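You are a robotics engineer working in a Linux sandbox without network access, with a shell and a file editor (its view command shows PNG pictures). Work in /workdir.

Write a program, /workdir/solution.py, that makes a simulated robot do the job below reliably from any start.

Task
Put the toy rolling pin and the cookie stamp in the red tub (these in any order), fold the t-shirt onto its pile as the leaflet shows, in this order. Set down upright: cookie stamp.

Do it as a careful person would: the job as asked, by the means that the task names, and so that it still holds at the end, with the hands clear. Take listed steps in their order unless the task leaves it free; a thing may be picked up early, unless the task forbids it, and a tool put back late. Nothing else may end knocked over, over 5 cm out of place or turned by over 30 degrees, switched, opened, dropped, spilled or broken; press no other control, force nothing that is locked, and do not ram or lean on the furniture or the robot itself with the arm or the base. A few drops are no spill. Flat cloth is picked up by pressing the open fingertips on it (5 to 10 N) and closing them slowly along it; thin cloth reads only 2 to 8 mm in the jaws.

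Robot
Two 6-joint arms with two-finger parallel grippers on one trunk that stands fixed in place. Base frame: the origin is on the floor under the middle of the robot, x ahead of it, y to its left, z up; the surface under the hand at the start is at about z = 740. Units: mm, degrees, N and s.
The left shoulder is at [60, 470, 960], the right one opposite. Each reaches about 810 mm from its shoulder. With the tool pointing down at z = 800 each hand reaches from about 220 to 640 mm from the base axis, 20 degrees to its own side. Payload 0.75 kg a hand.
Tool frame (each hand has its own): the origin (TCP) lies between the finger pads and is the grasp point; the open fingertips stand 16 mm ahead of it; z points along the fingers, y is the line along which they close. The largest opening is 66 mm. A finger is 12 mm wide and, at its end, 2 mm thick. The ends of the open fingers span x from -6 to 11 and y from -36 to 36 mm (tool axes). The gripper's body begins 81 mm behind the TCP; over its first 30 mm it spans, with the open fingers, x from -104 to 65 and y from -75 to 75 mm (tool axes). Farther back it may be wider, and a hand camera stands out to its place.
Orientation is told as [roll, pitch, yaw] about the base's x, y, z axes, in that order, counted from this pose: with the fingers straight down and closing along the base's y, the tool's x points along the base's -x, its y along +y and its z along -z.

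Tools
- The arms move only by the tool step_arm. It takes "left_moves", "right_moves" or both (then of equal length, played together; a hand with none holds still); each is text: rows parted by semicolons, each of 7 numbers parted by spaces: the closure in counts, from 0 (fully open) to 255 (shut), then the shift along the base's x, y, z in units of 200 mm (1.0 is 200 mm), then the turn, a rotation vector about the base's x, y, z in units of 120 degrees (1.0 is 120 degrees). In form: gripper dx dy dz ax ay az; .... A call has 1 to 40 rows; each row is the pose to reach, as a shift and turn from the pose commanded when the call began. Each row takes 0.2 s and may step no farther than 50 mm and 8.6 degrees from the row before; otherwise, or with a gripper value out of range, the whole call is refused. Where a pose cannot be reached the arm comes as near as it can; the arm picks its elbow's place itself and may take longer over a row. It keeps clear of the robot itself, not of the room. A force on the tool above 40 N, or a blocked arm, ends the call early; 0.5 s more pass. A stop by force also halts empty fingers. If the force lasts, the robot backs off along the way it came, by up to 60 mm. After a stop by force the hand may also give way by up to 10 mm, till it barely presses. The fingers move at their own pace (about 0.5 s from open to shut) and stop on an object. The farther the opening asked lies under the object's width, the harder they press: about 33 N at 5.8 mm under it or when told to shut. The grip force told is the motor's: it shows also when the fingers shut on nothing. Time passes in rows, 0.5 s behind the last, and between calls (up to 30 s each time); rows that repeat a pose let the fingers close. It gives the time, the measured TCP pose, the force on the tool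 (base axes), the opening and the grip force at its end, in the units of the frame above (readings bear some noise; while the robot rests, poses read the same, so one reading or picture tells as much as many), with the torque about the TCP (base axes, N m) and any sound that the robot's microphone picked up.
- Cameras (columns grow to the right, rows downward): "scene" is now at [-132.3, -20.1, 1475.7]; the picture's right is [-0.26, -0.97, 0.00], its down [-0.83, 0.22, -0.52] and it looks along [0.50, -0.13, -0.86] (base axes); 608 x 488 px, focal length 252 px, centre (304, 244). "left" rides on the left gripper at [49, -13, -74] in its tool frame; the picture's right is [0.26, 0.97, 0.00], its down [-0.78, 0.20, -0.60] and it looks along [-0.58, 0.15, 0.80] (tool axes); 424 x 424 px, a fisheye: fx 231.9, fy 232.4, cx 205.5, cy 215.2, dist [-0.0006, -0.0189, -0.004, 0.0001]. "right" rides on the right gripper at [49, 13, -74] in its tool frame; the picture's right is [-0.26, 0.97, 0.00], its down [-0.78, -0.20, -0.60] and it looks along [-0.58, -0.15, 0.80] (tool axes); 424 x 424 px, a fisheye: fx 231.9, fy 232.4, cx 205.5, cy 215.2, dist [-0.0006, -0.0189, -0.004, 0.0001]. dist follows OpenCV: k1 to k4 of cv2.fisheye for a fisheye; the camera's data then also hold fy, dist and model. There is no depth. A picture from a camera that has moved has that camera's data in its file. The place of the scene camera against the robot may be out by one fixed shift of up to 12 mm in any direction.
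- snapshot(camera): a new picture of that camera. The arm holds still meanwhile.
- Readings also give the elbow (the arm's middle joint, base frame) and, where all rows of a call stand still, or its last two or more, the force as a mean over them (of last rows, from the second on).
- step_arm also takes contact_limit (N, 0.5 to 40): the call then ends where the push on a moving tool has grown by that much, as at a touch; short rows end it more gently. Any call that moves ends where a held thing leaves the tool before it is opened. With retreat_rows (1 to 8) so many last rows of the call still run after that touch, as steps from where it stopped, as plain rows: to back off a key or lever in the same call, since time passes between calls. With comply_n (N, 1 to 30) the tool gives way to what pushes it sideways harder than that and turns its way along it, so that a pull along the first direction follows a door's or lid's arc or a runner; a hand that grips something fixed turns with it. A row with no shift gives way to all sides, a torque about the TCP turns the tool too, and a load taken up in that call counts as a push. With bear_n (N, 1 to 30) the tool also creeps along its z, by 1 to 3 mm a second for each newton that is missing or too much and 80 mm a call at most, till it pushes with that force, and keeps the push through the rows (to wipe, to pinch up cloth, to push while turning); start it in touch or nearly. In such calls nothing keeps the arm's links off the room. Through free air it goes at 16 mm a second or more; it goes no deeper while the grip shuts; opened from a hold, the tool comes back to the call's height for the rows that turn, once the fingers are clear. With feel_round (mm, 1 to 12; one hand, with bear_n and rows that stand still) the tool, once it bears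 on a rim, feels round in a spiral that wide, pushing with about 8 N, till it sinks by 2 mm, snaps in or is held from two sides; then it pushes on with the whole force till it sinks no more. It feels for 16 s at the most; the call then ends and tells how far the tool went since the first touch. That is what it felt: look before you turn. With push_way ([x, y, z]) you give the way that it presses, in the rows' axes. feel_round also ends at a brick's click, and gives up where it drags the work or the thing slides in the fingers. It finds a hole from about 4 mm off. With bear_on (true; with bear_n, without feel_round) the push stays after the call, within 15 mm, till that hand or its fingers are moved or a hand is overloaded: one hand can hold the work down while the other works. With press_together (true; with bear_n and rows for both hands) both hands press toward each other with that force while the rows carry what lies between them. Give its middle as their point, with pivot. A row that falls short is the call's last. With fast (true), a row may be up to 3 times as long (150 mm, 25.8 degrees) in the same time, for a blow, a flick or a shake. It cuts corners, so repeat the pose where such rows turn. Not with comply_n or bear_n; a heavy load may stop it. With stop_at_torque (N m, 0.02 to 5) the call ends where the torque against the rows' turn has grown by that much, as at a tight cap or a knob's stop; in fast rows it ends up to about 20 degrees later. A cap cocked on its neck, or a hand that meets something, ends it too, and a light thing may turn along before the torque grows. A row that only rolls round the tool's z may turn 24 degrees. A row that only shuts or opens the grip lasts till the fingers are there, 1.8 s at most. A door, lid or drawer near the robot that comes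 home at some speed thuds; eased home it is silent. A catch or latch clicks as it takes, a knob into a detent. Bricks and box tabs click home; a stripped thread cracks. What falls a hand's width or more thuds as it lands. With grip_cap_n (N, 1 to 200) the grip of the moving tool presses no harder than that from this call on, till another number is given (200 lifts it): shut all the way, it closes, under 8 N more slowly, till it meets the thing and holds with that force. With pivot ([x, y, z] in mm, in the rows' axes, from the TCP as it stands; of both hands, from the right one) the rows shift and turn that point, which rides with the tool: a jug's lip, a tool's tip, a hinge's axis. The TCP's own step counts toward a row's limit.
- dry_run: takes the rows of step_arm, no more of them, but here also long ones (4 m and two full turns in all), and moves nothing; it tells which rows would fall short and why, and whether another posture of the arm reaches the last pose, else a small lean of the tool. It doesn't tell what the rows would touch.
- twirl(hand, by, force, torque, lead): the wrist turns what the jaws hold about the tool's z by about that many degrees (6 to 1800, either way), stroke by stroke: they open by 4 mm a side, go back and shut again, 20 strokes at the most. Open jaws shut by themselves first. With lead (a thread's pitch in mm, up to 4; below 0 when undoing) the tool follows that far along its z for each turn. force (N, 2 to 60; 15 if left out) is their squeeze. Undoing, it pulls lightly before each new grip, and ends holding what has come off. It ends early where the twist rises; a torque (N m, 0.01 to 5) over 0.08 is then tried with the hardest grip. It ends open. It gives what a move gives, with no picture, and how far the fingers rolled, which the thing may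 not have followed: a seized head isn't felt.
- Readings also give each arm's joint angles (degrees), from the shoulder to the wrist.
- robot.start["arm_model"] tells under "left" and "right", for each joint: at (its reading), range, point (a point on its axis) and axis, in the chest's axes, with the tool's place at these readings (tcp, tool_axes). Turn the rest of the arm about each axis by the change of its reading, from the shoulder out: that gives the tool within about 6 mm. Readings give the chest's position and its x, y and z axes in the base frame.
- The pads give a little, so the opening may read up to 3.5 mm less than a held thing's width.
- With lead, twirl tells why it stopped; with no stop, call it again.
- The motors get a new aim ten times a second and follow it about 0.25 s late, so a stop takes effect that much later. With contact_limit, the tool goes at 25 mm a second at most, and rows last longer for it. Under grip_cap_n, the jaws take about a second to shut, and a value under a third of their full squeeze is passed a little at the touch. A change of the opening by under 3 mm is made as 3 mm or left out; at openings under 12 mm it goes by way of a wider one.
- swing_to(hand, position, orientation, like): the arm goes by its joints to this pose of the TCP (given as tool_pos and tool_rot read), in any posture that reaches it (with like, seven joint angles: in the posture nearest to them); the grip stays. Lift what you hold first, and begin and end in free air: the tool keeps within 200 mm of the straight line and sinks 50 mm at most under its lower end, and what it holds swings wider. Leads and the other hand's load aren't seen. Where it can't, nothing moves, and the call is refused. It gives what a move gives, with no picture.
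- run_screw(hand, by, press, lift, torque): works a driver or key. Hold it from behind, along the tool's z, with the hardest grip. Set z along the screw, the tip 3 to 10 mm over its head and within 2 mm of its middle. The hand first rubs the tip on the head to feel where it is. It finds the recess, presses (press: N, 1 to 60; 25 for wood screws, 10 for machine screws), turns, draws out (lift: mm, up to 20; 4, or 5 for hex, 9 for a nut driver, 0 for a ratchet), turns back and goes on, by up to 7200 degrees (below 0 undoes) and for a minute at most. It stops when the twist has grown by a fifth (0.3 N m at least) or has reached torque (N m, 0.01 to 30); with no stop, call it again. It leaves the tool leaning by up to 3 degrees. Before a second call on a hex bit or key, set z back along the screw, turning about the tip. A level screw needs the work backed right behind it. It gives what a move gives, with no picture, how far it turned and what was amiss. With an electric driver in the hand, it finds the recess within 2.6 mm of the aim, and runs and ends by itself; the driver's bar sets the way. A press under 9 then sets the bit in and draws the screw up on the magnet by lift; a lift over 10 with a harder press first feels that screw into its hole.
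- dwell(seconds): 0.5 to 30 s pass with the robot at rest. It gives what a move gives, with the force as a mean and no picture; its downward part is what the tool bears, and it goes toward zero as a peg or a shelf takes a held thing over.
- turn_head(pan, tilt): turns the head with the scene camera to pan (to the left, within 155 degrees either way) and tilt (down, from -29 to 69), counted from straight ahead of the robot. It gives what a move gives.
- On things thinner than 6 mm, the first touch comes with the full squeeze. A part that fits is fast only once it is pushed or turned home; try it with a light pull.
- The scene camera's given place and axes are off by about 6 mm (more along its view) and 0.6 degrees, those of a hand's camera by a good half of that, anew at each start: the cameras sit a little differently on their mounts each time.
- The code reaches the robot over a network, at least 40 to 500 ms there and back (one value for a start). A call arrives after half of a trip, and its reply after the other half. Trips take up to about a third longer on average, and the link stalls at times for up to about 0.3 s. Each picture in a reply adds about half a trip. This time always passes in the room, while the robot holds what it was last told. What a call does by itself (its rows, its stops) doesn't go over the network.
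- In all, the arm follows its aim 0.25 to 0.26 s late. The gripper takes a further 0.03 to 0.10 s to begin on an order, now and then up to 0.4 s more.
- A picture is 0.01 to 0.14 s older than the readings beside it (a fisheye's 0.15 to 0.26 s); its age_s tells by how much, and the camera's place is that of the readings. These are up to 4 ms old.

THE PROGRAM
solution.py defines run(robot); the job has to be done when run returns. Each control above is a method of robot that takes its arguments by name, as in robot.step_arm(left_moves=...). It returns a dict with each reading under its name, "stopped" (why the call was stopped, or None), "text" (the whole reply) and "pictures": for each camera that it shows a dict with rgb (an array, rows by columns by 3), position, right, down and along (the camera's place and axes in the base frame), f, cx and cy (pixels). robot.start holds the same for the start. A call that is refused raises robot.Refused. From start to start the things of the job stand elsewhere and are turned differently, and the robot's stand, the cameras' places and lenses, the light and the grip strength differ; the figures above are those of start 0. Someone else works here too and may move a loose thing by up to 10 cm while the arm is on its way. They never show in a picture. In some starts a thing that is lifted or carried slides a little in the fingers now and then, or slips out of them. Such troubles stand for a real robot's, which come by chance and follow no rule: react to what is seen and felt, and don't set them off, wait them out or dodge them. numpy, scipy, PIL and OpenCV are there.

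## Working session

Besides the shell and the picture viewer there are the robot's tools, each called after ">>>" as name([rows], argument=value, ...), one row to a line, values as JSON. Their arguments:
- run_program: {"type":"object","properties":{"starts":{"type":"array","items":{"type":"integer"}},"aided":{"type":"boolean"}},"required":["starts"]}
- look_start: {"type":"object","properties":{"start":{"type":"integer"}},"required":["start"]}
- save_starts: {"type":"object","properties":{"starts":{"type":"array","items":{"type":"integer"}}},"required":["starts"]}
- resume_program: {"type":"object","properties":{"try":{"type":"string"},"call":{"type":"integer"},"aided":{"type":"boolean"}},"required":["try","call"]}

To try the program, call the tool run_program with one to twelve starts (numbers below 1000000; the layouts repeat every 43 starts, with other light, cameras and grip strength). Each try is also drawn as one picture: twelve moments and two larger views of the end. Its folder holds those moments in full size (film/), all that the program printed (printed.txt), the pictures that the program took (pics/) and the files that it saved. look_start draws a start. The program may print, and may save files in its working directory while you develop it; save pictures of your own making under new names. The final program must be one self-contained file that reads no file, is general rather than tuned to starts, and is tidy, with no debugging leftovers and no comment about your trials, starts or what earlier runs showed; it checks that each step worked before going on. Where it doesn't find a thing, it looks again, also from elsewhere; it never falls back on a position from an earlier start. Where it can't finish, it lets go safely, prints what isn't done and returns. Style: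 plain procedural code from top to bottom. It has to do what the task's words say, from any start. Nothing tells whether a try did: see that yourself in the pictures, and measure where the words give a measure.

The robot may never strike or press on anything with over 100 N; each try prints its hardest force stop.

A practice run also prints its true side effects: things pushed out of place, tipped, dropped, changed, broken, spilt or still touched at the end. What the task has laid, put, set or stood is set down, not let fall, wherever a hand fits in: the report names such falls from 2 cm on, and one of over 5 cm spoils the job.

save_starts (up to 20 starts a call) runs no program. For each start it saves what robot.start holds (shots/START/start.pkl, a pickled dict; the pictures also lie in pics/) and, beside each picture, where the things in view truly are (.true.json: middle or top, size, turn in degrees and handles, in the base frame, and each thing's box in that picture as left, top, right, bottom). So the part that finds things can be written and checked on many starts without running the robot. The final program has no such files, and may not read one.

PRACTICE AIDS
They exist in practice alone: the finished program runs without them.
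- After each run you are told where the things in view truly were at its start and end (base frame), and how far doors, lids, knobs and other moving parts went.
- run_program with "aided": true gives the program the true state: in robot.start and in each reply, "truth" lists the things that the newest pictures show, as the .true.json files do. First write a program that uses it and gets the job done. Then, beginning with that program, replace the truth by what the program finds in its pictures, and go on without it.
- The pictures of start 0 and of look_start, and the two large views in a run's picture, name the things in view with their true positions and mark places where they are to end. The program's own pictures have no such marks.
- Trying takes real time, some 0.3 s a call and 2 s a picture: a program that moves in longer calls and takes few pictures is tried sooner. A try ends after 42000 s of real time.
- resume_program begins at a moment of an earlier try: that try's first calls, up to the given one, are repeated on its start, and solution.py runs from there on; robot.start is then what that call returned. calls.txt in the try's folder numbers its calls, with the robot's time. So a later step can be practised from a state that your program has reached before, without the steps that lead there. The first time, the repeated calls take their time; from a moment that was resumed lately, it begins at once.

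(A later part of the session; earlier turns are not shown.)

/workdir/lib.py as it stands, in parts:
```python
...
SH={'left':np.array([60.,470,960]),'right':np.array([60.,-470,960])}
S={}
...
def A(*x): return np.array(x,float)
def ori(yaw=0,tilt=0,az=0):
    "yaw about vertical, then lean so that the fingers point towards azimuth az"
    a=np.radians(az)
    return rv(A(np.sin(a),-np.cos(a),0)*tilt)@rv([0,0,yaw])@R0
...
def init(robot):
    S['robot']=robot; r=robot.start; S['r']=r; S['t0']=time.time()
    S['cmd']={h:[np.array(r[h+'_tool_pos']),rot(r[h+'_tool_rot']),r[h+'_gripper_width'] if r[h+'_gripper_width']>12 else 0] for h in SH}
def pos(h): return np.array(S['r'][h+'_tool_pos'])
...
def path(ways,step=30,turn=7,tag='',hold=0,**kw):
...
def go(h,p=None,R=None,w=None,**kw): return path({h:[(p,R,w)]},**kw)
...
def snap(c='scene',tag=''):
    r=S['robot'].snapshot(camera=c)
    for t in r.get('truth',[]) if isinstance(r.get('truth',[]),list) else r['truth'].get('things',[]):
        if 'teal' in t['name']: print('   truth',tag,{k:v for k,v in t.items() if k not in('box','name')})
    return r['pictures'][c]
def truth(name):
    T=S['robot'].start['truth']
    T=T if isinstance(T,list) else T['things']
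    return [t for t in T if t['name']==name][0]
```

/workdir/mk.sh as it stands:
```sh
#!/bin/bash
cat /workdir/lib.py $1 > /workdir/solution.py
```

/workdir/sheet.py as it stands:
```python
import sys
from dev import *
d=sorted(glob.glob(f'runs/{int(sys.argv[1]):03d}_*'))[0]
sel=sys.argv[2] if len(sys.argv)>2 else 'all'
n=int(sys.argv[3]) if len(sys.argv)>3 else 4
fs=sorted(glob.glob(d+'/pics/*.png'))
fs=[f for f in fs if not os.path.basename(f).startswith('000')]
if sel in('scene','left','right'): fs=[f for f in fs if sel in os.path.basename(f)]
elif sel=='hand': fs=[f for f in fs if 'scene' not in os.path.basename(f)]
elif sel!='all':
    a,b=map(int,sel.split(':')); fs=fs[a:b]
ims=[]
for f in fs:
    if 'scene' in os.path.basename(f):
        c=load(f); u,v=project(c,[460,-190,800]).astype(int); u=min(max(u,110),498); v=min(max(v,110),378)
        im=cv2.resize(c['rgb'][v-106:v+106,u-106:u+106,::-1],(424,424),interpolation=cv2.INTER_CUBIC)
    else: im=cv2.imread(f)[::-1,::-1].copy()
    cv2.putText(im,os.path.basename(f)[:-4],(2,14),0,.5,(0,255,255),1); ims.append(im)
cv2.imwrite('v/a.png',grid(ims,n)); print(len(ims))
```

View /workdir/v/a.png

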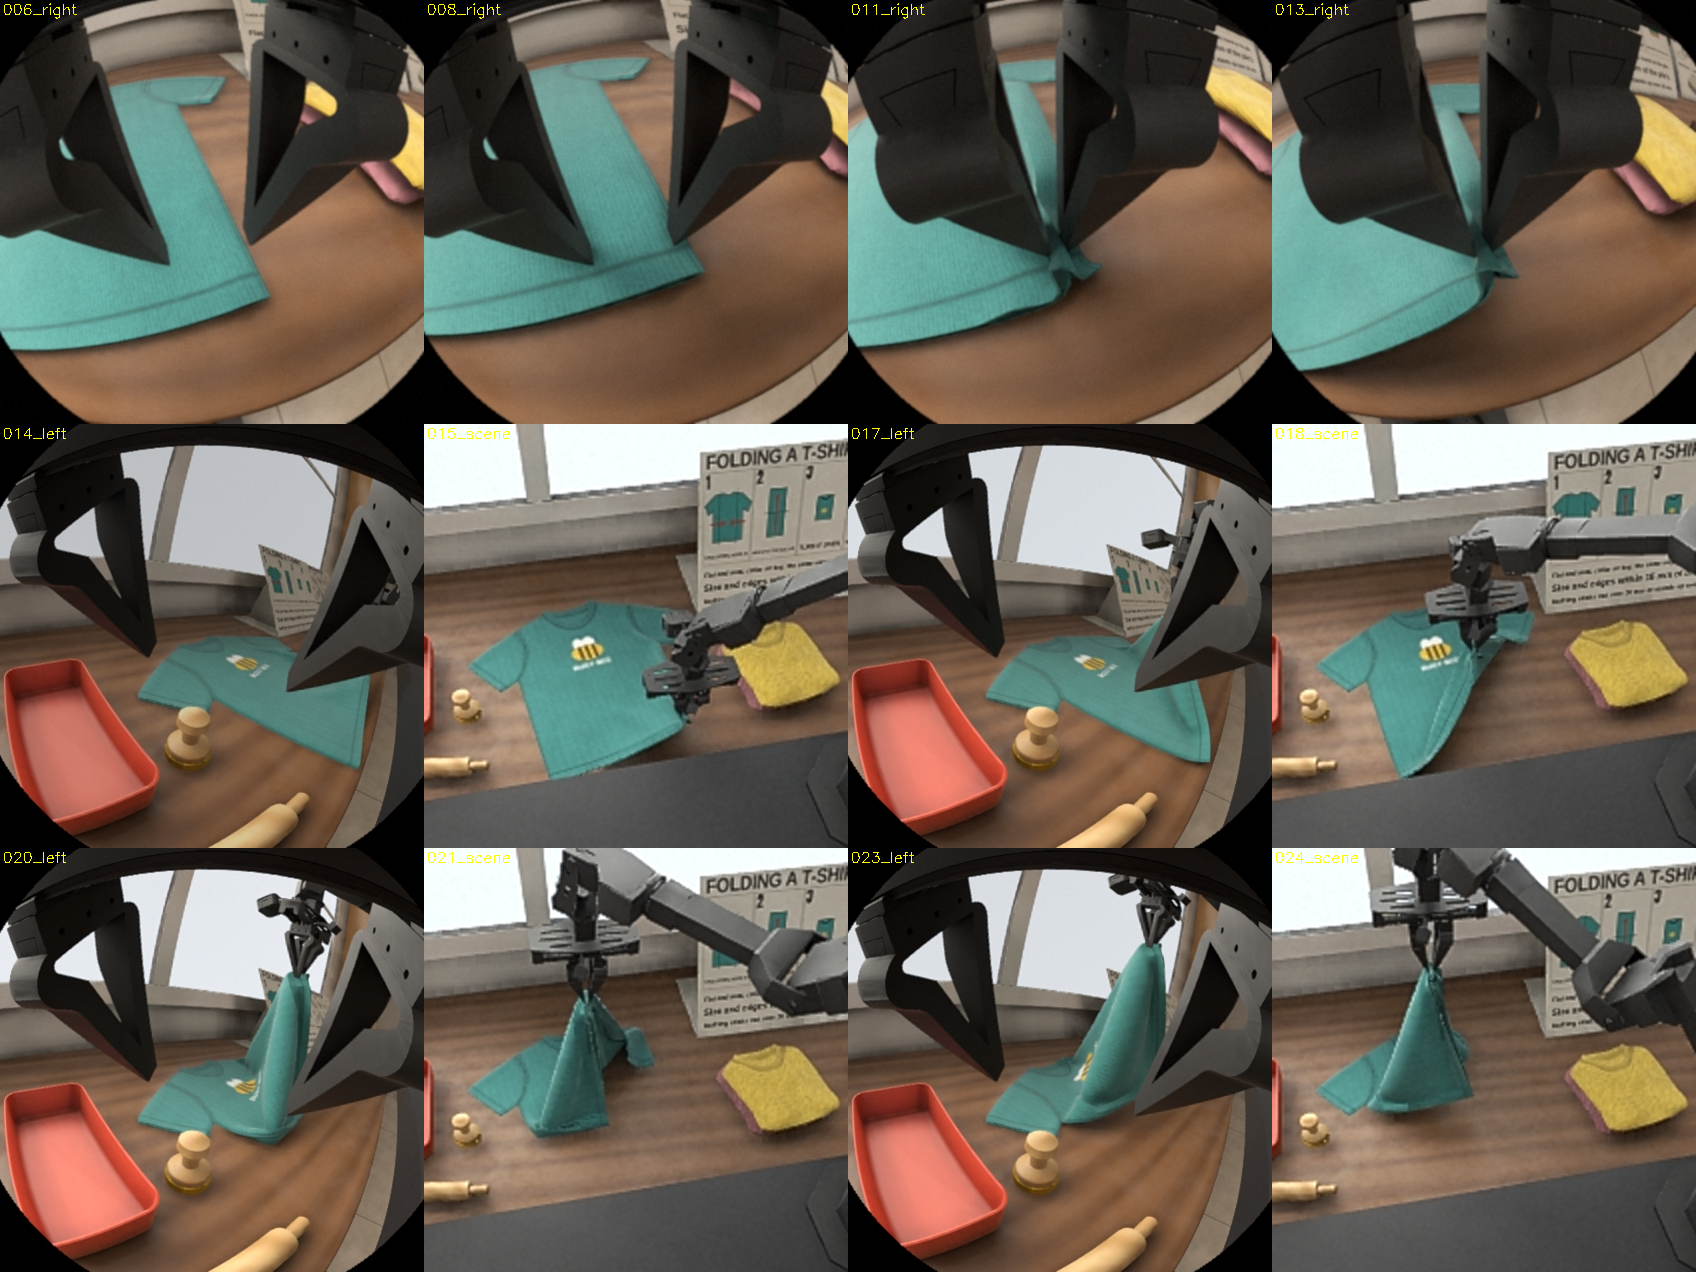

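```bash
cd /workdir; cat >> lib.py <<'E'
def unit(a): a=np.radians(a); return A(np.cos(a),np.sin(a),0)
def polar(h,p):
    d=np.array(p)[:2]-SH[h][:2]; return np.hypot(*d),np.degrees(np.arctan2(d[1],d[0]))
def wrap(a,m=360): return (a+m/2)%m-m/2
def need_tilt(h,p,lim=585):
    r,az=polar(h,p); dz=p[2]-960
    for t in range(0,80):
        wr=r-200*np.sin(np.radians(t)); wz=dz+200*np.cos(np.radians(t))
        if np.hypot(wr,wz)<lim and np.hypot(wr-302,wz-46)<292 or np.hypot(wr,wz)<lim and wz>20: return t
    return 60
def reach_ori(h,p,yaw=None,tmin=0):
    r,az=polar(h,p); return ori(az if yaw is None else yaw,max(tmin,need_tilt(h,p)),az)
def tipz(R): return 16*-R[2,2]+max(-11*R[2,0],6*R[2,0])
def tcp_for(tip,R): return np.array(tip)-16*R[:,2]+A(0,0,tipz(R)+16*R[2,2])
def pinch(spec,w=30,depth=22,z=742):
    "spec: {hand:(xy,R)}"
    P={h:tcp_for(A(*s[0][:2],z),s[1]) for h,s in spec.items()}
    path({h:[(P[h]+A(0,0,70),spec[h][1],w),(P[h]+A(0,0,8),None,w)] for h in spec},tag='over')
    for h in spec:
        e=P[h]-pos(h); e[2]=0
        P[h]=P[h]+e*.7
    path({h:[(P[h]-A(0,0,depth),None,w)]+[(None,None,w*k) for k in(1,.75,.5,.25,0,0)] for h in spec},step=12,tag='pinch')
def shirt_frame():
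    c=np.array(truth('teal t-shirt')['own_corners']); o=(c[0]+c[1])/2; v=c[0]-c[1]; v[2]=0; v/=np.linalg.norm(v); u=A(v[1],-v[0],0); o[2]=742
    return o,u,v
def park(h):
    go(h,[300,330 if h=='left' else -520,1000],ori(-30 if h=='left' else 0),tag='park')
E
cat > e2.py <<'E'
def fold1(h,a,b,yaw,peak=.85,w=30,endz=8):
    R=reach_ori(h,a+A(0,0,16),yaw); R2=reach_ori(h,b+A(0,0,16),yaw)
    pinch({h:(a,R)},w); snap(h)
    d=np.linalg.norm(b-a)/2; m=(a+b)/2+A(0,0,d*peak); Rm=reach_ori(h,m+A(0,0,16),yaw)
    path({h:[(tcp_for(a+(m-a)*.3+A(0,0,12),R),R),(tcp_for(m,Rm),Rm),(tcp_for(b+A(0,0,endz),R2),R2)]},step=22,tag='fold')
    snap(h)
    e=(b-a)/2/d
    path({h:[(None,None,30),(S['cmd'][h][0]+e*15+A(0,0,20),None,30),(S['cmd'][h][0]+e*15+A(0,0,150),reach_ori(h,b+A(0,0,170),yaw),30)]},tag='let go')
    snap(h); snap()
def run(robot):
    init(robot)
    pin=tuple(truth('toy rolling pin')['centre'][:2]); o,u,v=shirt_frame()
    def P(a,b): return o+a*u+b*v
    if pin==(272,189):
        h='right'
        fold1(h,P(275,-208),P(275,28),5+0)
        fold1(h,P(15,-143),P(15,-37),5)
        fold1(h,P(15,143),P(15,37),5)
        fold1(h,P(275,208),P(275,-28),48)
        park(h); snap()
    elif pin==(289,184):
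        go('right',[400,-590,1000],ori(0,30,0)); go('right',[480,-620,900],ori(-15,35,-15),66); snap('right')
        go('right',[480,-680,880],ori(-15,35,-15)); snap('right')
        go('right',[400,-500,1000],ori(0,0,0))
        # two-handed side fold of the left side
        a={'left':P(15,143),'right':P(275,208)}; b={'left':P(15,37),'right':P(275,-28)}
        R={'left':ori(5),'right':reach_ori('right',a['right']+A(0,0,16))}
        go('left',[250,100,950],ori(0))
        pinch({h:(a[h],R[h]) for h in a}); snap('left'); snap('right')
        path({h:[(tcp_for((a[h]+b[h])/2+A(0,0,np.linalg.norm(a[h]-b[h])*.43+8),R[h]),R[h]),(tcp_for(b[h]+A(0,0,8),R[h]),R[h])] for h in a},step=22,tag='fold')
        snap('left'); snap('right')
        path({h:[(None,None,30),(S['cmd'][h][0]-v*15+A(0,0,20),None,30),(S['cmd'][h][0]-v*15+A(0,0,120),None,30)] for h in a},tag='let go')
        snap('left'); snap('right');park('left');park('right'); snap()
    else:
        a={'left':P(12,135),'right':P(12,-135)}
        R={'left':reach_ori('left',a['left']+A(0,0,16),-85),'right':ori(95)}
        pinch({h:(a[h],R[h]) for h in a}); snap('left'); snap('right')
        def pose(c,phi,z):
            out={}
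            for h,sg in(('left',1),('right',-1)):
                tip=A(c[0],c[1],742+z)+sg*132*unit(phi+90)
                Rr=reach_ori(h,tip+A(0,0,10),phi-sg*90,tmin=min(z/8,45))
                out[h]=(tcp_for(tip,Rr),Rr)
            return out
        def run_(L,tag,step=25):
            W=[pose(*l) for l in L]; path({h:[w[h] for w in W] for h in a},step=step,tag=tag); snap()
        c0=P(12,0)[:2]
        run_([(c0,5,30),(c0+A(70,10),5,150),(c0+A(110,20),5,300),(c0+A(110,20),5,410)],'lift')
        run_([((350,-200),20,410),((300,-240),35,410)],'turn')
        run_([((300,-240),35,370),((360,-198),35,300),((450,-135),35,190)],'lay')
        run_([((540,-72),35,80),((610,-25),35,25),((630,-10),35,8)],'lay')
        snap('left'); snap('right')
        path({h:[(None,None,30),(S['cmd'][h][0]+unit(35)*10+A(0,0,20),None,30),(S['cmd'][h][0]+A(0,0,120),None,30)] for h in a},tag='let go')
        park('left');park('right'); snap()
E
./mk.sh e2.py
```

```text
(no output)
```

>>> run_program(starts=[1,23,7], aided=true)

```text
start 1: the program ran to its end; ended at 48 s after 34 calls; force stops 1, the hardest at 47 N; side effects: none; picture: runs/006_start1/film.png
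truly, at the start (base frame, mm): toy rolling pin middle [272.0, 189.0, 756.0], turned -98.0 degrees; kid tub top [455.0, 260.0, 744.0], turned -90.0 degrees; cookie stamp middle [387.0, 145.0, 771.0], turned -105.0 degrees; teal t-shirt middle [455.0, -90.0, 742.0], its own corners (two of the hem, then the upper outer ends) [[237.0, 43.0, 742.0], [264.0, -257.0, 743.0], [576.0, -310.0, 743.0], [536.0, 149.0, 743.0]], the middle of its top edge [634.0, -74.0, 742.0], 100% lying open; red tub middle [455.0, 260.0, 762.0], turned -90.0 degrees
truly, at the end (base frame, mm): toy rolling pin middle [272.0, 189.0, 756.0], turned -98.0 degrees; kid tub top [455.0, 260.0, 744.0], turned -90.0 degrees; cookie stamp middle [387.0, 145.0, 771.0], turned -105.0 degrees; teal t-shirt middle [450.0, -70.0, 746.0], its own corners (two of the hem, then the upper outer ends) [[245.0, 33.0, 742.0], [250.0, -157.0, 748.0], [493.0, -84.0, 761.0], [545.0, 129.0, 742.0]], the middle of its top edge [632.0, -97.0, 742.0], 74% lying open; red tub middle [455.0, 260.0, 762.0], turned -90.0 degrees; folded pink t-shirt middle [388.0, -447.0, 750.0], turned -83.0 degrees; folded yellow t-shirt middle [383.0, -456.0, 770.0], turned -81.0 degrees
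 [548.0, 131.0, 742.0]], 'top_z': 785.0, 'own_corners': [[245.0, 31.0, 742.0], [250.0, -157.0, 748.0], [493.0, -84.0, 761.0], [548.0, 131.0, 742.0]], 'lies_open': 0.74, 'neck': [632.0, -98.0, 742.0]}
  43.9 [238s] fold r cmd [526.0, -111.0, 766.0] at [499.1, 72.9, 778.5] rot [8.0, -56.8, 43.7] F [2.3, 6.5, -7.4] w 0.0 g 26.3 
     > right hand out of reach, approached as far as the arm can: row 4 (row 4: the arm can't take that pose from this posture; short by 11.0 mm and 4.0 degrees)
     > stops so far: 1, the hardest at 47 N
   truth  {'centre': [450.0, -70.0, 746.0], 'corners': [[245.0, 33.0, 742.0], [250.0, -180.0, 752.0], [647.0, -147.0, 746.0], [545.0, 129.0, 742.0]], 'top_z': 785.0, 'own_corners': [[245.0, 33.0, 742.0], [250.0, -157.0, 748.0], [493.0, -84.0, 761.0], [545.0, 129.0, 742.0]], 'lies_open': 0.74, 'neck': [632.0, -97.0, 742.0]}
  45.5 [240s] let go r cmd [500.0, 58.0, 928.0] at [500.4, 59.7, 801.8] rot [8.1, -56.2, 43.7] F [3.3, 4.8, -7.4] w 30.1 g 0.1 
     > right hand out of reach, approached as far as the arm can: row 3 (row 3: the arm can't take that pose from this posture; short by 14.0 mm and 6.0 degrees)
     > stops so far: 1, the hardest at 47 N
   truth  {'centre': [450.0, -70.0, 746.0], 'corners': [[245.0, 33.0, 742.0], [250.0, -180.0, 752.0], [647.0, -147.0, 746.0], [545.0, 129.0, 742.0]], 'top_z': 785.0, 'own_corners': [[245.0, 33.0, 742.0], [250.0, -157.0, 748.0], [493.0, -84.0, 761.0], [545.0, 129.0, 742.0]], 'lies_open': 0.74, 'neck': [632.0, -97.0, 742.0]}
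   truth  {'centre': [450.0, -70.0, 746.0], 'corners': [[245.0, 33.0, 742.0], [250.0, -180.0, 752.0], [647.0, -147.0, 746.0], [545.0, 129.0, 742.0]], 'top_z': 785.0, 'own_corners': [[245.0, 33.0, 742.0], [250.0, -157.0, 748.0], [493.0, -84.0, 761.0], [545.0, 129.0, 742.0]], 'lies_open': 0.74, 'neck': [632.0, -97.0, 742.0]}
  48.3 [242s] park r cmd [300.0, -520.0, 1000.0] at [442.5, -111.5, 877.1] rot [10.8, -39.9, 29.6] F [5.1, 3.6, -4.1] w 30.1 g 0.0 
     > right hand out of reach, approached as far as the arm can: row 7 (row 7: joint 6 at its end (1 is at the shoulder); short by 9.0 mm and 2.0 degrees)
     > stops so far: 1, the hardest at 47 N
   truth  {'centre': [450.0, -70.0, 746.0], 'corners': [[245.0, 33.0, 742.0], [250.0, -180.0, 752.0], [647.0, -147.0, 746.0], [545.0, 129.0, 742.0]], 'top_z': 785.0, 'own_corners': [[245.0, 33.0, 742.0], [250.0, -157.0, 748.0], [493.0, -84.0, 761.0], [545.0, 129.0, 742.0]], 'lies_open': 0.74, 'neck': [632.0, -97.0, 742.0]}

start 23: the program ran to its end; ended at 36 s after 20 calls; force stops 0; side effects: none; picture: runs/006_start23/film.png
truly, at the start (base frame, mm): toy rolling pin middle [289.0, 184.0, 756.0], turned -85.0 degrees; kid tub top [455.0, 260.0, 744.0], turned -90.0 degrees; cookie stamp middle [397.0, 147.0, 771.0], turned -105.0 degrees; teal t-shirt middle [455.0, -89.0, 742.0], its own corners (two of the hem, then the upper outer ends) [[237.0, 43.0, 742.0], [264.0, -257.0, 743.0], [576.0, -310.0, 743.0], [535.0, 149.0, 743.0]], the middle of its top edge [634.0, -74.0, 742.0], 100% lying open; red tub middle [455.0, 260.0, 762.0], turned -90.0 degrees
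truly, at the end (base frame, mm): toy rolling pin middle [289.0, 184.0, 756.0], turned -85.0 degrees; kid tub top [455.0, 260.0, 744.0], turned -90.0 degrees; cookie stamp middle [397.0, 147.0, 771.0], turned -105.0 degrees; teal t-shirt middle [452.0, -122.0, 746.0], its own corners (two of the hem, then the upper outer ends) [[248.0, -78.0, 756.0], [258.0, -244.0, 742.0], [564.0, -310.0, 742.0], [499.0, -96.0, 772.0]], the middle of its top edge [631.0, -80.0, 742.0], 72% lying open; folded yellow t-shirt middle [363.0, -485.0, 770.0], turned -83.0 degrees; folded pink t-shirt middle [368.0, -476.0, 750.0], turned -85.0 degrees; jam tart middle [315.0, -665.0, 750.0], turned -90.0 degrees; chocolate brownie middle [405.0, -665.0, 751.0], turned -95.0 degrees; red tub middle [455.0, 260.0, 762.0], turned -90.0 degrees; honey bun middle [315.0, -750.0, 752.0], turned -90.0 degrees; cake square middle [405.0, -750.0, 752.0], turned -86.0 degrees; t-shirt leaflet middle [660.0, -545.0, 873.0], turned -87.0 degrees; hexagon cake middle [295.0, 660.0, 758.0], turned -90.0 degrees; white pastry box inner wall middle [390.0, -852.0, 741.0], turned to 0.0 degrees (shut 90.0, open 0.0); white pastry box wall top middle [390.0, -879.0, 741.0], turned to -0.0 degrees (shut 90.0, open 0.0)
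truly, parts that move: white pastry box inner wall turns from 90 (shut) to 0 (open) degrees: 0 at the start, 0 to 0 on the way, 0 at the end; white pastry box wall top turns from 90 (shut) to 0 (open) degrees: -0 at the start, -0 to -0 on the way, -0 at the end; white pastry box front wall turns from 90 (shut) to 0 (open) degrees: -0 at the start, -0 to -0 on the way, -0 at the end; white pastry box left front ear turns from 90 (shut) to 0 (open) degrees: -0 at the start, -0 to -0 on the way, -0 at the end; white pastry box right front ear turns from 90 (shut) to 0 (open) degrees: -0 at the start, -0 to -0 on the way, -0 at the end
43.0], [539.0, 155.0, 742.0]], 'lies_open': 1.0, 'neck': [635.0, -68.0, 742.0]}
  24.6 [101s] fold l cmd [262.0, -69.0, 766.0] at [262.0, -62.2, 765.1] rot [0.0, -0.4, 5.1] F [-4.6, 14.4, 1.8] w 2.4 g 27.1 
  24.6 [101s] fold r cmd [519.0, -121.0, 768.0] at [515.3, -120.6, 759.1] rot [1.4, -60.7, 52.3] F [0.7, 1.8, 3.0] w 2.0 g 3.2 
   truth  {'centre': [455.0, -119.0, 746.0], 'corners': [[248.0, -33.0, 752.0], [260.0, -244.0, 742.0], [571.0, -302.0, 742.0], [627.0, -18.0, 746.0]], 'top_z': 776.0, 'own_corners': [[248.0, -67.0, 752.0], [260.0, -244.0, 742.0], [571.0, -302.0, 742.0], [502.0, -100.0, 771.0]], 'lies_open': 0.71, 'neck': [632.0, -70.0, 742.0]}
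   truth  {'centre': [455.0, -119.0, 746.0], 'corners': [[248.0, -33.0, 752.0], [260.0, -244.0, 742.0], [571.0, -302.0, 742.0], [627.0, -18.0, 746.0]], 'top_z': 776.0, 'own_corners': [[248.0, -68.0, 752.0], [260.0, -244.0, 742.0], [571.0, -302.0, 742.0], [502.0, -100.0, 771.0]], 'lies_open': 0.71, 'neck': [632.0, -70.0, 742.0]}
  27.1 [125s] let go l cmd [263.0, -84.0, 886.0] at [261.7, -78.1, 862.2] rot [2.2, -0.1, 5.2] F [-2.0, 5.4, -3.5] w 30.6 g 0.1 
  27.1 [125s] let go r cmd [520.0, -136.0, 888.0] at [515.3, -138.8, 859.6] rot [2.7, -59.0, 51.4] F [4.3, 3.3, -3.6] w 29.9 g 0.1 
   truth  {'centre': [452.0, -122.0, 746.0], 'corners': [[248.0, -22.0, 753.0], [258.0, -244.0, 742.0], [564.0, -310.0, 742.0], [629.0, -28.0, 744.0]], 'top_z': 776.0, 'own_corners': [[248.0, -78.0, 756.0], [258.0, -244.0, 742.0], [564.0, -310.0, 742.0], [499.0, -96.0, 772.0]], 'lies_open': 0.72, 'neck': [631.0, -80.0, 742.0]}
   truth  {'centre': [452.0, -122.0, 746.0], 'corners': [[248.0, -22.0, 753.0], [258.0, -244.0, 742.0], [564.0, -310.0, 742.0], [629.0, -28.0, 744.0]], 'top_z': 776.0, 'own_corners': [[248.0, -78.0, 756.0], [258.0, -244.0, 742.0], [564.0, -310.0, 742.0], [499.0, -96.0, 772.0]], 'lies_open': 0.72, 'neck': [631.0, -80.0, 742.0]}
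  31.4 [129s] park l cmd [300.0, 330.0, 1000.0] at [301.0, 327.2, 999.3] rot [-0.5, 0.3, -30.1] F [6.6, -3.8, 1.0] w 30.6 g 0.0 
  35.2 [132s] park r cmd [300.0, -520.0, 1000.0] at [297.1, -519.3, 985.2] rot [1.0, 0.4, 0.1] F [0.1, 0.2, -3.7] w 29.9 g 0.0 
   truth  {'centre': [452.0, -122.0, 746.0], 'corners': [[248.0, -22.0, 753.0], [258.0, -244.0, 742.0], [564.0, -310.0, 742.0], [629.0, -28.0, 744.0]], 'top_z': 776.0, 'own_corners': [[248.0, -78.0, 756.0], [258.0, -244.0, 742.0], [564.0, -310.0, 742.0], [499.0, -96.0, 772.0]], 'lies_open': 0.72, 'neck': [631.0, -80.0, 742.0]}

start 7: the program ran to its end; ended at 34 s after 18 calls; force stops 0; side effects: none; picture: runs/006_start7/film.png
truly, at the start (base frame, mm): toy rolling pin middle [317.0, 130.0, 756.0], turned -86.0 degrees; kid tub top [505.0, 210.0, 744.0], turned -90.0 degrees; cookie stamp middle [448.0, 100.0, 771.0], turned -117.0 degrees; teal t-shirt middle [505.0, -140.0, 742.0], its own corners (two of the hem, then the upper outer ends) [[287.0, -7.0, 742.0], [314.0, -307.0, 743.0], [626.0, -360.0, 743.0], [586.0, 99.0, 743.0]], the middle of its top edge [684.0, -124.0, 742.0], 100% lying open; red tub middle [505.0, 210.0, 762.0], turned -90.0 degrees; folded yellow t-shirt middle [422.0, -537.0, 770.0], turned -112.0 degrees; folded pink t-shirt middle [425.0, -535.0, 750.0], turned -115.0 degrees
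truly, at the end (base frame, mm): toy rolling pin middle [317.0, 130.0, 756.0], turned -86.0 degrees; kid tub top [505.0, 210.0, 744.0], turned -90.0 degrees; cookie stamp middle [448.0, 100.0, 771.0], turned -117.0 degrees; teal t-shirt middle [494.0, -115.0, 744.0], its own corners (two of the hem, then the upper outer ends) [[565.0, 116.0, 761.0], [736.0, -108.0, 755.0], [533.0, -345.0, 745.0], [297.0, -59.0, 755.0]], the middle of its top edge [352.0, -222.0, 742.0], 99% lying open; folded yellow t-shirt middle [422.0, -537.0, 770.0], turned -112.0 degrees; folded pink t-shirt middle [425.0, -535.0, 750.0], turned -115.0 degrees; jam tart middle [365.0, -715.0, 750.0], turned -90.0 degrees; red tub middle [505.0, 210.0, 762.0], turned -90.0 degrees; chocolate brownie middle [455.0, -715.0, 751.0], turned -95.0 degrees; hexagon cake middle [345.0, 610.0, 758.0], turned -90.0 degrees; honey bun middle [365.0, -800.0, 752.0], turned -90.0 degrees; cake square middle [455.0, -800.0, 752.0], turned -86.0 degrees; t-shirt leaflet middle [700.0, -592.0, 873.0], turned -86.0 degrees; birthday candle middle [474.0, 670.0, 775.0], turned -90.0 degrees; hexagon cake middle [345.0, 700.0, 758.0], turned -90.0 degrees
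, 951.2] rot [-21.6, 2.7, 124.6] F [-6.2, -2.9, -0.6] w 2.2 g 33.0 
   truth  {'centre': [395.0, -176.0, 797.0], 'corners': [[215.0, -104.0, 711.0], [465.0, -361.0, 756.0], [537.0, -254.0, 926.0], [360.0, -14.0, 940.0]], 'top_z': 952.0, 'own_corners': [[361.0, -19.0, 934.0], [524.0, -253.0, 947.0], [474.0, -346.0, 741.0], [215.0, -104.0, 711.0]], 'lies_open': 0.5, 'neck': [314.0, -250.0, 742.0]}
  23.1 [207s] lay l cmd [552.0, 100.0, 768.0] at [547.5, 101.6, 768.5] rot [2.1, -9.2, -55.5] F [-2.4, 2.0, 1.9] w 3.0 g 32.9 
  23.1 [207s] lay r cmd [694.0, -125.0, 759.0] at [692.1, -127.2, 763.9] rot [-56.4, 5.0, 122.6] F [2.2, 0.1, 4.1] w 2.2 g 32.9 
   truth  {'centre': [493.0, -115.0, 745.0], 'corners': [[282.0, -30.0, 745.0], [543.0, -347.0, 742.0], [719.0, -127.0, 753.0], [540.0, 112.0, 760.0]], 'top_z': 765.0, 'own_corners': [[540.0, 109.0, 753.0], [701.0, -132.0, 762.0], [533.0, -345.0, 745.0], [297.0, -59.0, 755.0]], 'lies_open': 0.92, 'neck': [352.0, -222.0, 742.0]}
   truth  {'centre': [493.0, -115.0, 745.0], 'corners': [[282.0, -30.0, 745.0], [543.0, -347.0, 742.0], [719.0, -127.0, 753.0], [540.0, 112.0, 760.0]], 'top_z': 764.0, 'own_corners': [[540.0, 109.0, 753.0], [701.0, -132.0, 762.0], [533.0, -345.0, 746.0], [297.0, -59.0, 755.0]], 'lies_open': 0.92, 'neck': [352.0, -222.0, 742.0]}
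   truth  {'centre': [493.0, -115.0, 745.0], 'corners': [[282.0, -30.0, 745.0], [543.0, -347.0, 742.0], [719.0, -127.0, 753.0], [540.0, 112.0, 760.0]], 'top_z': 764.0, 'own_corners': [[540.0, 109.0, 753.0], [701.0, -132.0, 762.0], [533.0, -345.0, 746.0], [297.0, -59.0, 755.0]], 'lies_open': 0.92, 'neck': [352.0, -222.0, 742.0]}
  26.4 [233s] let go l cmd [552.0, 100.0, 888.0] at [548.5, 103.5, 857.9] rot [1.1, -7.0, -55.4] F [-0.2, -0.1, -3.5] w 30.0 g 0.0 
  26.4 [233s] let go r cmd [694.0, -125.0, 879.0] at [688.7, -127.6, 852.3] rot [-54.3, 5.0, 122.9] F [10.4, 4.4, -3.3] w 30.3 g 0.0 
  29.5 [235s] park l cmd [300.0, 330.0, 1000.0] at [301.2, 327.9, 999.0] rot [-0.6, 0.5, -30.4] F [4.2, -3.7, 0.7] w 30.0 g 0.0 
  34.1 [238s] park r cmd [300.0, -520.0, 1000.0] at [302.5, -519.3, 1006.6] rot [2.4, 0.0, 0.2] F [4.4, -1.4, -0.9] w 30.3 g 0.0 
   truth  {'centre': [494.0, -115.0, 744.0], 'corners': [[282.0, -30.0, 745.0], [543.0, -347.0, 742.0], [738.0, -100.0, 746.0], [572.0, 117.0, 752.0]], 'top_z': 764.0, 'own_corners': [[565.0, 116.0, 761.0], [736.0, -108.0, 755.0], [533.0, -345.0, 745.0], [297.0, -59.0, 755.0]], 'lies_open': 0.99, 'neck': [352.0, -222.0, 742.0]}
```

```bash
cd /workdir; sed -i 's|^d=sorted.*|d=sorted(glob.glob(f"runs/{sys.argv[1]}*"))[0]|' sheet.py; python3 sheet.py 006_start7 all 4;  cut -c1-170 runs/006_start7/printed.txt | grep -v truth
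```

```text
9
   4.0 [3s] over l cmd [300.0, -21.0, 766.0] at [301.0, -17.9, 770.2] rot [-1.0, -0.1, -84.9] F [1.1, -0.5, 2.4] w 29.2 g 0.0 
   4.0 [3s] over r cmd [325.0, -290.0, 766.0] at [325.3, -288.9, 777.4] rot [1.0, -0.7, 95.1] F [1.1, 0.8, 2.1] w 30.0 g 0.0 
   7.2 [54s] pinch l cmd [300.0, -24.0, 736.0] at [308.0, -26.0, 758.3] rot [0.2, -1.9, -84.8] F [-3.2, 9.0, 17.6] w 3.0 g 32.6 
   7.2 [54s] pinch r cmd [324.0, -291.0, 736.0] at [332.4, -286.2, 757.5] rot [-0.9, -1.8, 94.9] F [-1.5, -2.4, 25.9] w 2.6 g 32.5 
  12.5 [113s] lift l cmd [404.0, 5.0, 1170.0] at [406.1, -1.9, 1149.9] rot [24.6, -35.5, -93.5] F [-1.6, 0.6, -4.5] w 3.0 g 33.5 
  12.5 [113s] lift r cmd [424.0, -273.0, 1166.0] at [428.5, -270.5, 1158.5] rot [-39.4, -16.4, 101.6] F [-0.1, 0.9, -3.9] w 2.6 g 33.0 
  15.4 [138s] turn l cmd [221.0, -120.0, 1170.0] at [224.3, -121.0, 1165.4] rot [-20.1, -43.9, -47.4] F [-2.5, 10.1, -5.8] w 3.0 g 32.9 
  15.4 [138s] turn r cmd [365.0, -352.0, 1164.0] at [370.9, -347.6, 1166.9] rot [-41.8, 8.4, 121.7] F [4.0, 2.8, 2.6] w 2.6 g 32.8 
  19.0 [171s] lay l cmd [371.0, -21.0, 951.0] at [367.8, -20.5, 952.6] rot [-2.0, -23.8, -54.7] F [-3.7, 6.0, -0.3] w 3.0 g 33.3 
  19.0 [171s] lay r cmd [520.0, -246.0, 947.0] at [517.1, -246.9, 951.2] rot [-21.6, 2.7, 124.6] F [-6.2, -2.9, -0.6] w 2.2 g 33.0 
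  23.1 [207s] lay l cmd [552.0, 100.0, 768.0] at [547.5, 101.6, 768.5] rot [2.1, -9.2, -55.5] F [-2.4, 2.0, 1.9] w 3.0 g 32.9 
  23.1 [207s] lay r cmd [694.0, -125.0, 759.0] at [692.1, -127.2, 763.9] rot [-56.4, 5.0, 122.6] F [2.2, 0.1, 4.1] w 2.2 g 32.9 
  26.4 [233s] let go l cmd [552.0, 100.0, 888.0] at [548.5, 103.5, 857.9] rot [1.1, -7.0, -55.4] F [-0.2, -0.1, -3.5] w 30.0 g 0.0 
  26.4 [233s] let go r cmd [694.0, -125.0, 879.0] at [688.7, -127.6, 852.3] rot [-54.3, 5.0, 122.9] F [10.4, 4.4, -3.3] w 30.3 g 0.0 
  29.5 [235s] park l cmd [300.0, 330.0, 1000.0] at [301.2, 327.9, 999.0] rot [-0.6, 0.5, -30.4] F [4.2, -3.7, 0.7] w 30.0 g 0.0 
  34.1 [238s] park r cmd [300.0, -520.0, 1000.0] at [302.5, -519.3, 1006.6] rot [2.4, 0.0, 0.2] F [4.4, -1.4, -0.9] w 30.3 g 0.0 
```

View /workdir/v/a.png

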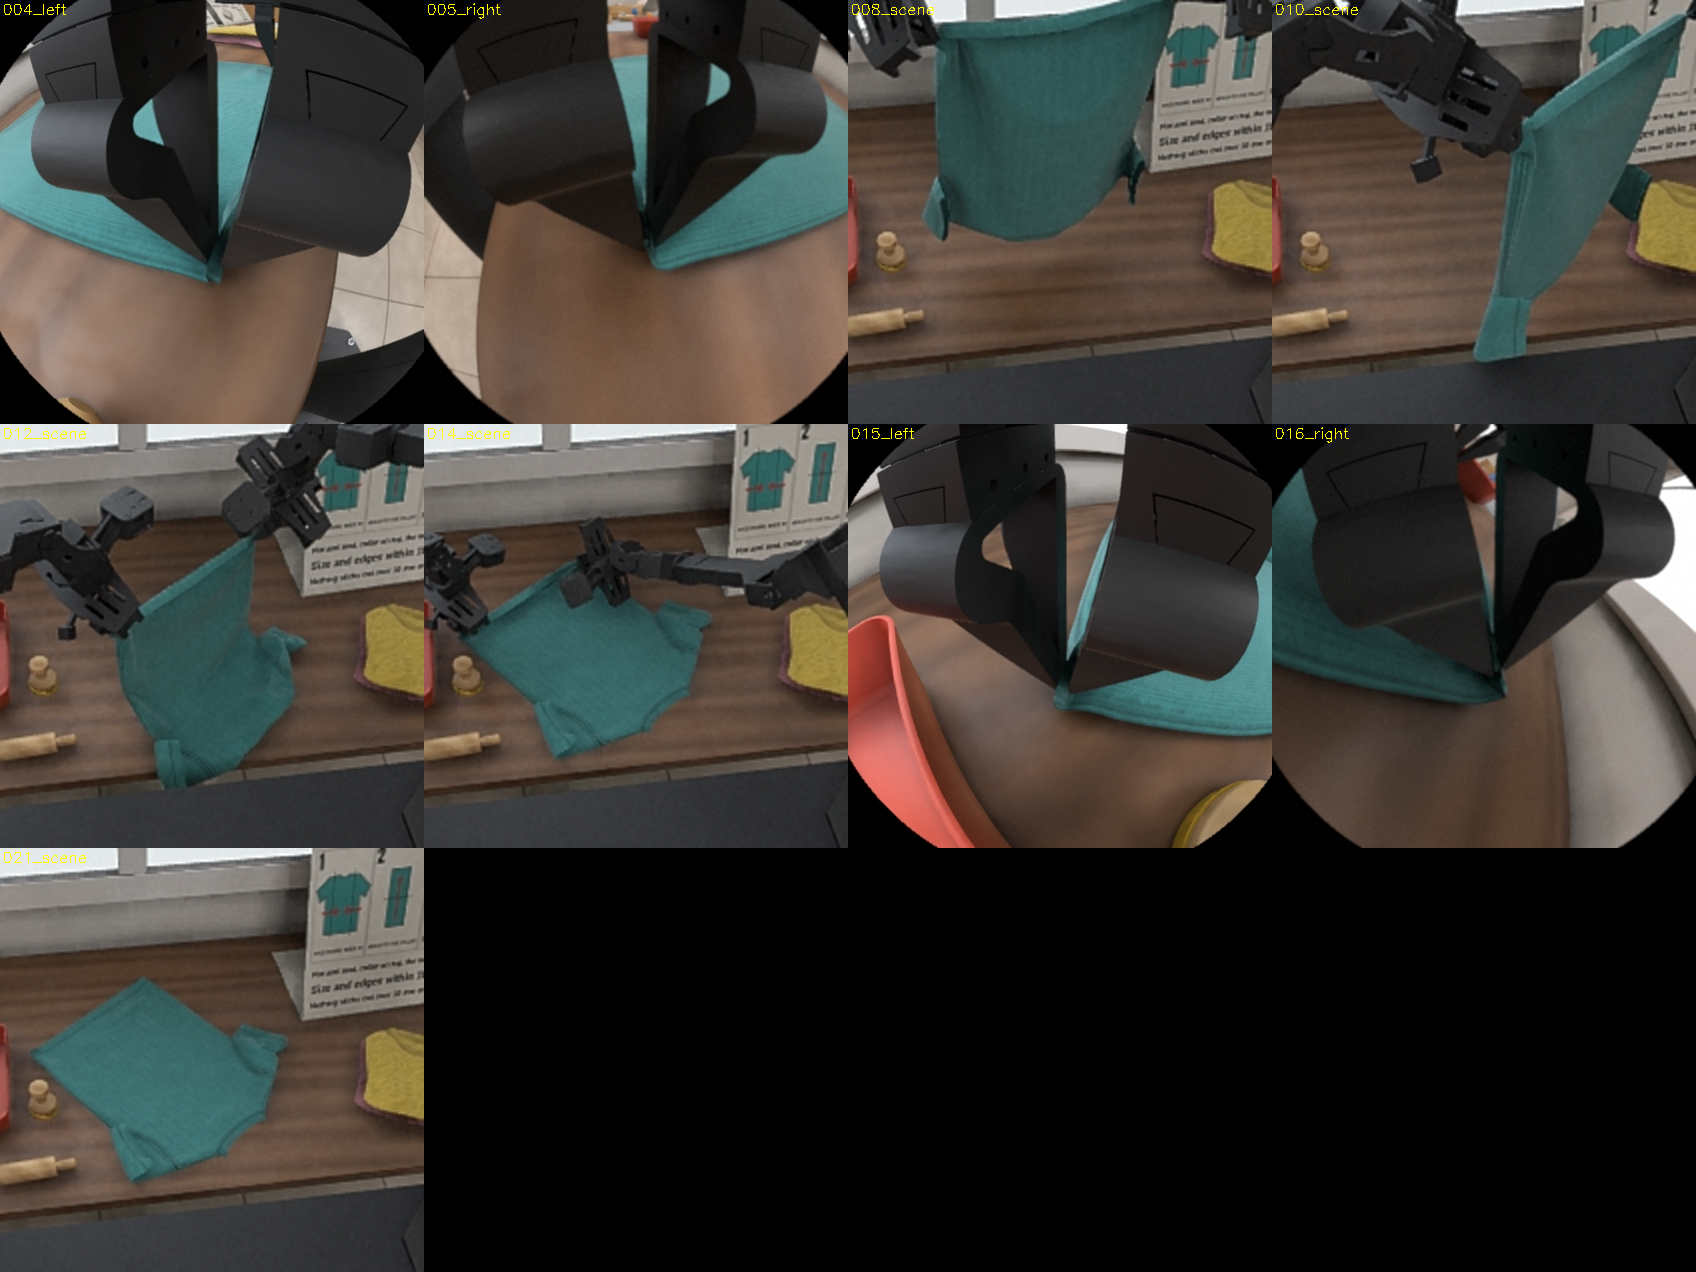

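```bash
cd /workdir; python3 sheet.py 006_start23 all 4; cp v/a.png v/b.png; python3 sheet.py 006_start1/ 0:12 4;  cut -c1-190 runs/006_start1/printed.txt | grep -v truth | head -22
```

```text
9
   4.2 [3s] over r cmd [543.0, -290.0, 766.0] at [541.5, -289.0, 775.3] rot [1.1, -0.3, 4.7] F [1.8, 1.0, 3.0] w 29.1 g 0.1 
   7.4 [40s] pinch r cmd [544.0, -290.0, 736.0] at [546.4, -289.7, 758.4] rot [1.5, -1.7, 4.8] F [-1.0, -0.2, 17.2] w 1.6 g 33.0 
  11.6 [95s] fold r cmd [520.0, -57.0, 767.0] at [515.6, -62.5, 767.9] rot [7.1, -8.2, 4.3] F [-9.2, -8.3, 3.0] w 1.6 g 33.1 
  14.8 [123s] let go r cmd [518.0, -42.0, 917.0] at [514.4, -45.5, 890.5] rot [8.7, -10.3, 4.3] F [-0.1, -0.4, -3.6] w 29.4 g 0.0 
  18.6 [128s] over r cmd [278.0, -248.0, 766.0] at [278.2, -250.6, 775.2] rot [0.9, -0.6, 4.9] F [1.4, 0.0, 2.6] w 29.4 g 0.0 
  20.0 [130s] pinch r cmd [278.0, -246.0, 736.0] at [277.0, -250.0, 756.7] rot [0.7, -0.6, 4.9] F [-0.6, -1.2, 5.7] w 29.8 g 0.8 stopped in row 5 (right hand): the force on the tool passed i
     > stops so far: 1, the hardest at 47 N
  22.2 [132s] fold r cmd [269.0, -143.0, 766.0] at [268.7, -145.2, 768.7] rot [-0.1, 0.1, 4.9] F [-3.0, -3.7, 2.4] w 0.0 g 25.3 
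     > stops so far: 1, the hardest at 47 N
  25.0 [139s] let go r cmd [267.0, -128.0, 916.0] at [267.9, -129.3, 901.4] rot [-1.5, 0.8, 4.8] F [0.2, -0.9, -3.5] w 30.1 g 0.0 
     > stops so far: 1, the hardest at 47 N
  27.9 [143s] over r cmd [253.0, 37.0, 766.0] at [254.2, 37.8, 765.2] rot [0.2, -0.3, 4.9] F [1.7, 2.3, 2.4] w 30.1 g 0.1 
     > stops so far: 1, the hardest at 47 N
  30.3 [162s] pinch r cmd [252.0, 36.0, 736.0] at [258.0, 44.5, 759.4] rot [2.0, -1.5, 4.9] F [-2.2, -9.3, 22.8] w 0.0 g 24.0 
     > stops so far: 1, the hardest at 47 N
  32.6 [183s] fold r cmd [262.0, -69.0, 766.0] at [261.0, -65.5, 759.6] rot [-0.4, 0.0, 5.1] F [1.9, 8.0, 3.1] w 0.0 g 24.1 
     > stops so far: 1, the hardest at 47 N
  35.9 [206s] let go r cmd [263.0, -84.0, 916.0] at [263.3, -86.1, 895.6] rot [-1.8, 0.7, 4.8] F [0.6, -0.7, -4.0] w 30.1 g 0.0 
     > stops so far: 1, the hardest at 47 N
  40.0 [212s] over r cmd [497.0, 114.0, 767.0] at [496.9, 114.3, 760.0] rot [8.9, -58.1, 43.3] F [-5.8, -2.1, 6.6] w 30.1 g 0.1 
     > stops so far: 1, the hardest at 47 N
  40.8 [218s] pinch r cmd [498.0, 113.0, 737.0] at [497.1, 114.5, 760.2] rot [9.3, -58.1, 42.9] F [-5.5, -2.0, 5.1] w 30.1 g 0.1 Traceback (most recent call last):
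  File "/workdir/sheet.py", line 19, in <module>
    cv2.imwrite('v/a.png',grid(ims,n)); print(len(ims))
                          ~~~~^^^^^^^
  File "/workdir/dev.py", line 30, in grid
    h=max(i.shape[0] for i in ims); w=max(i.shape[1] for i in ims)
ValueError: max() iterable argument is empty
```

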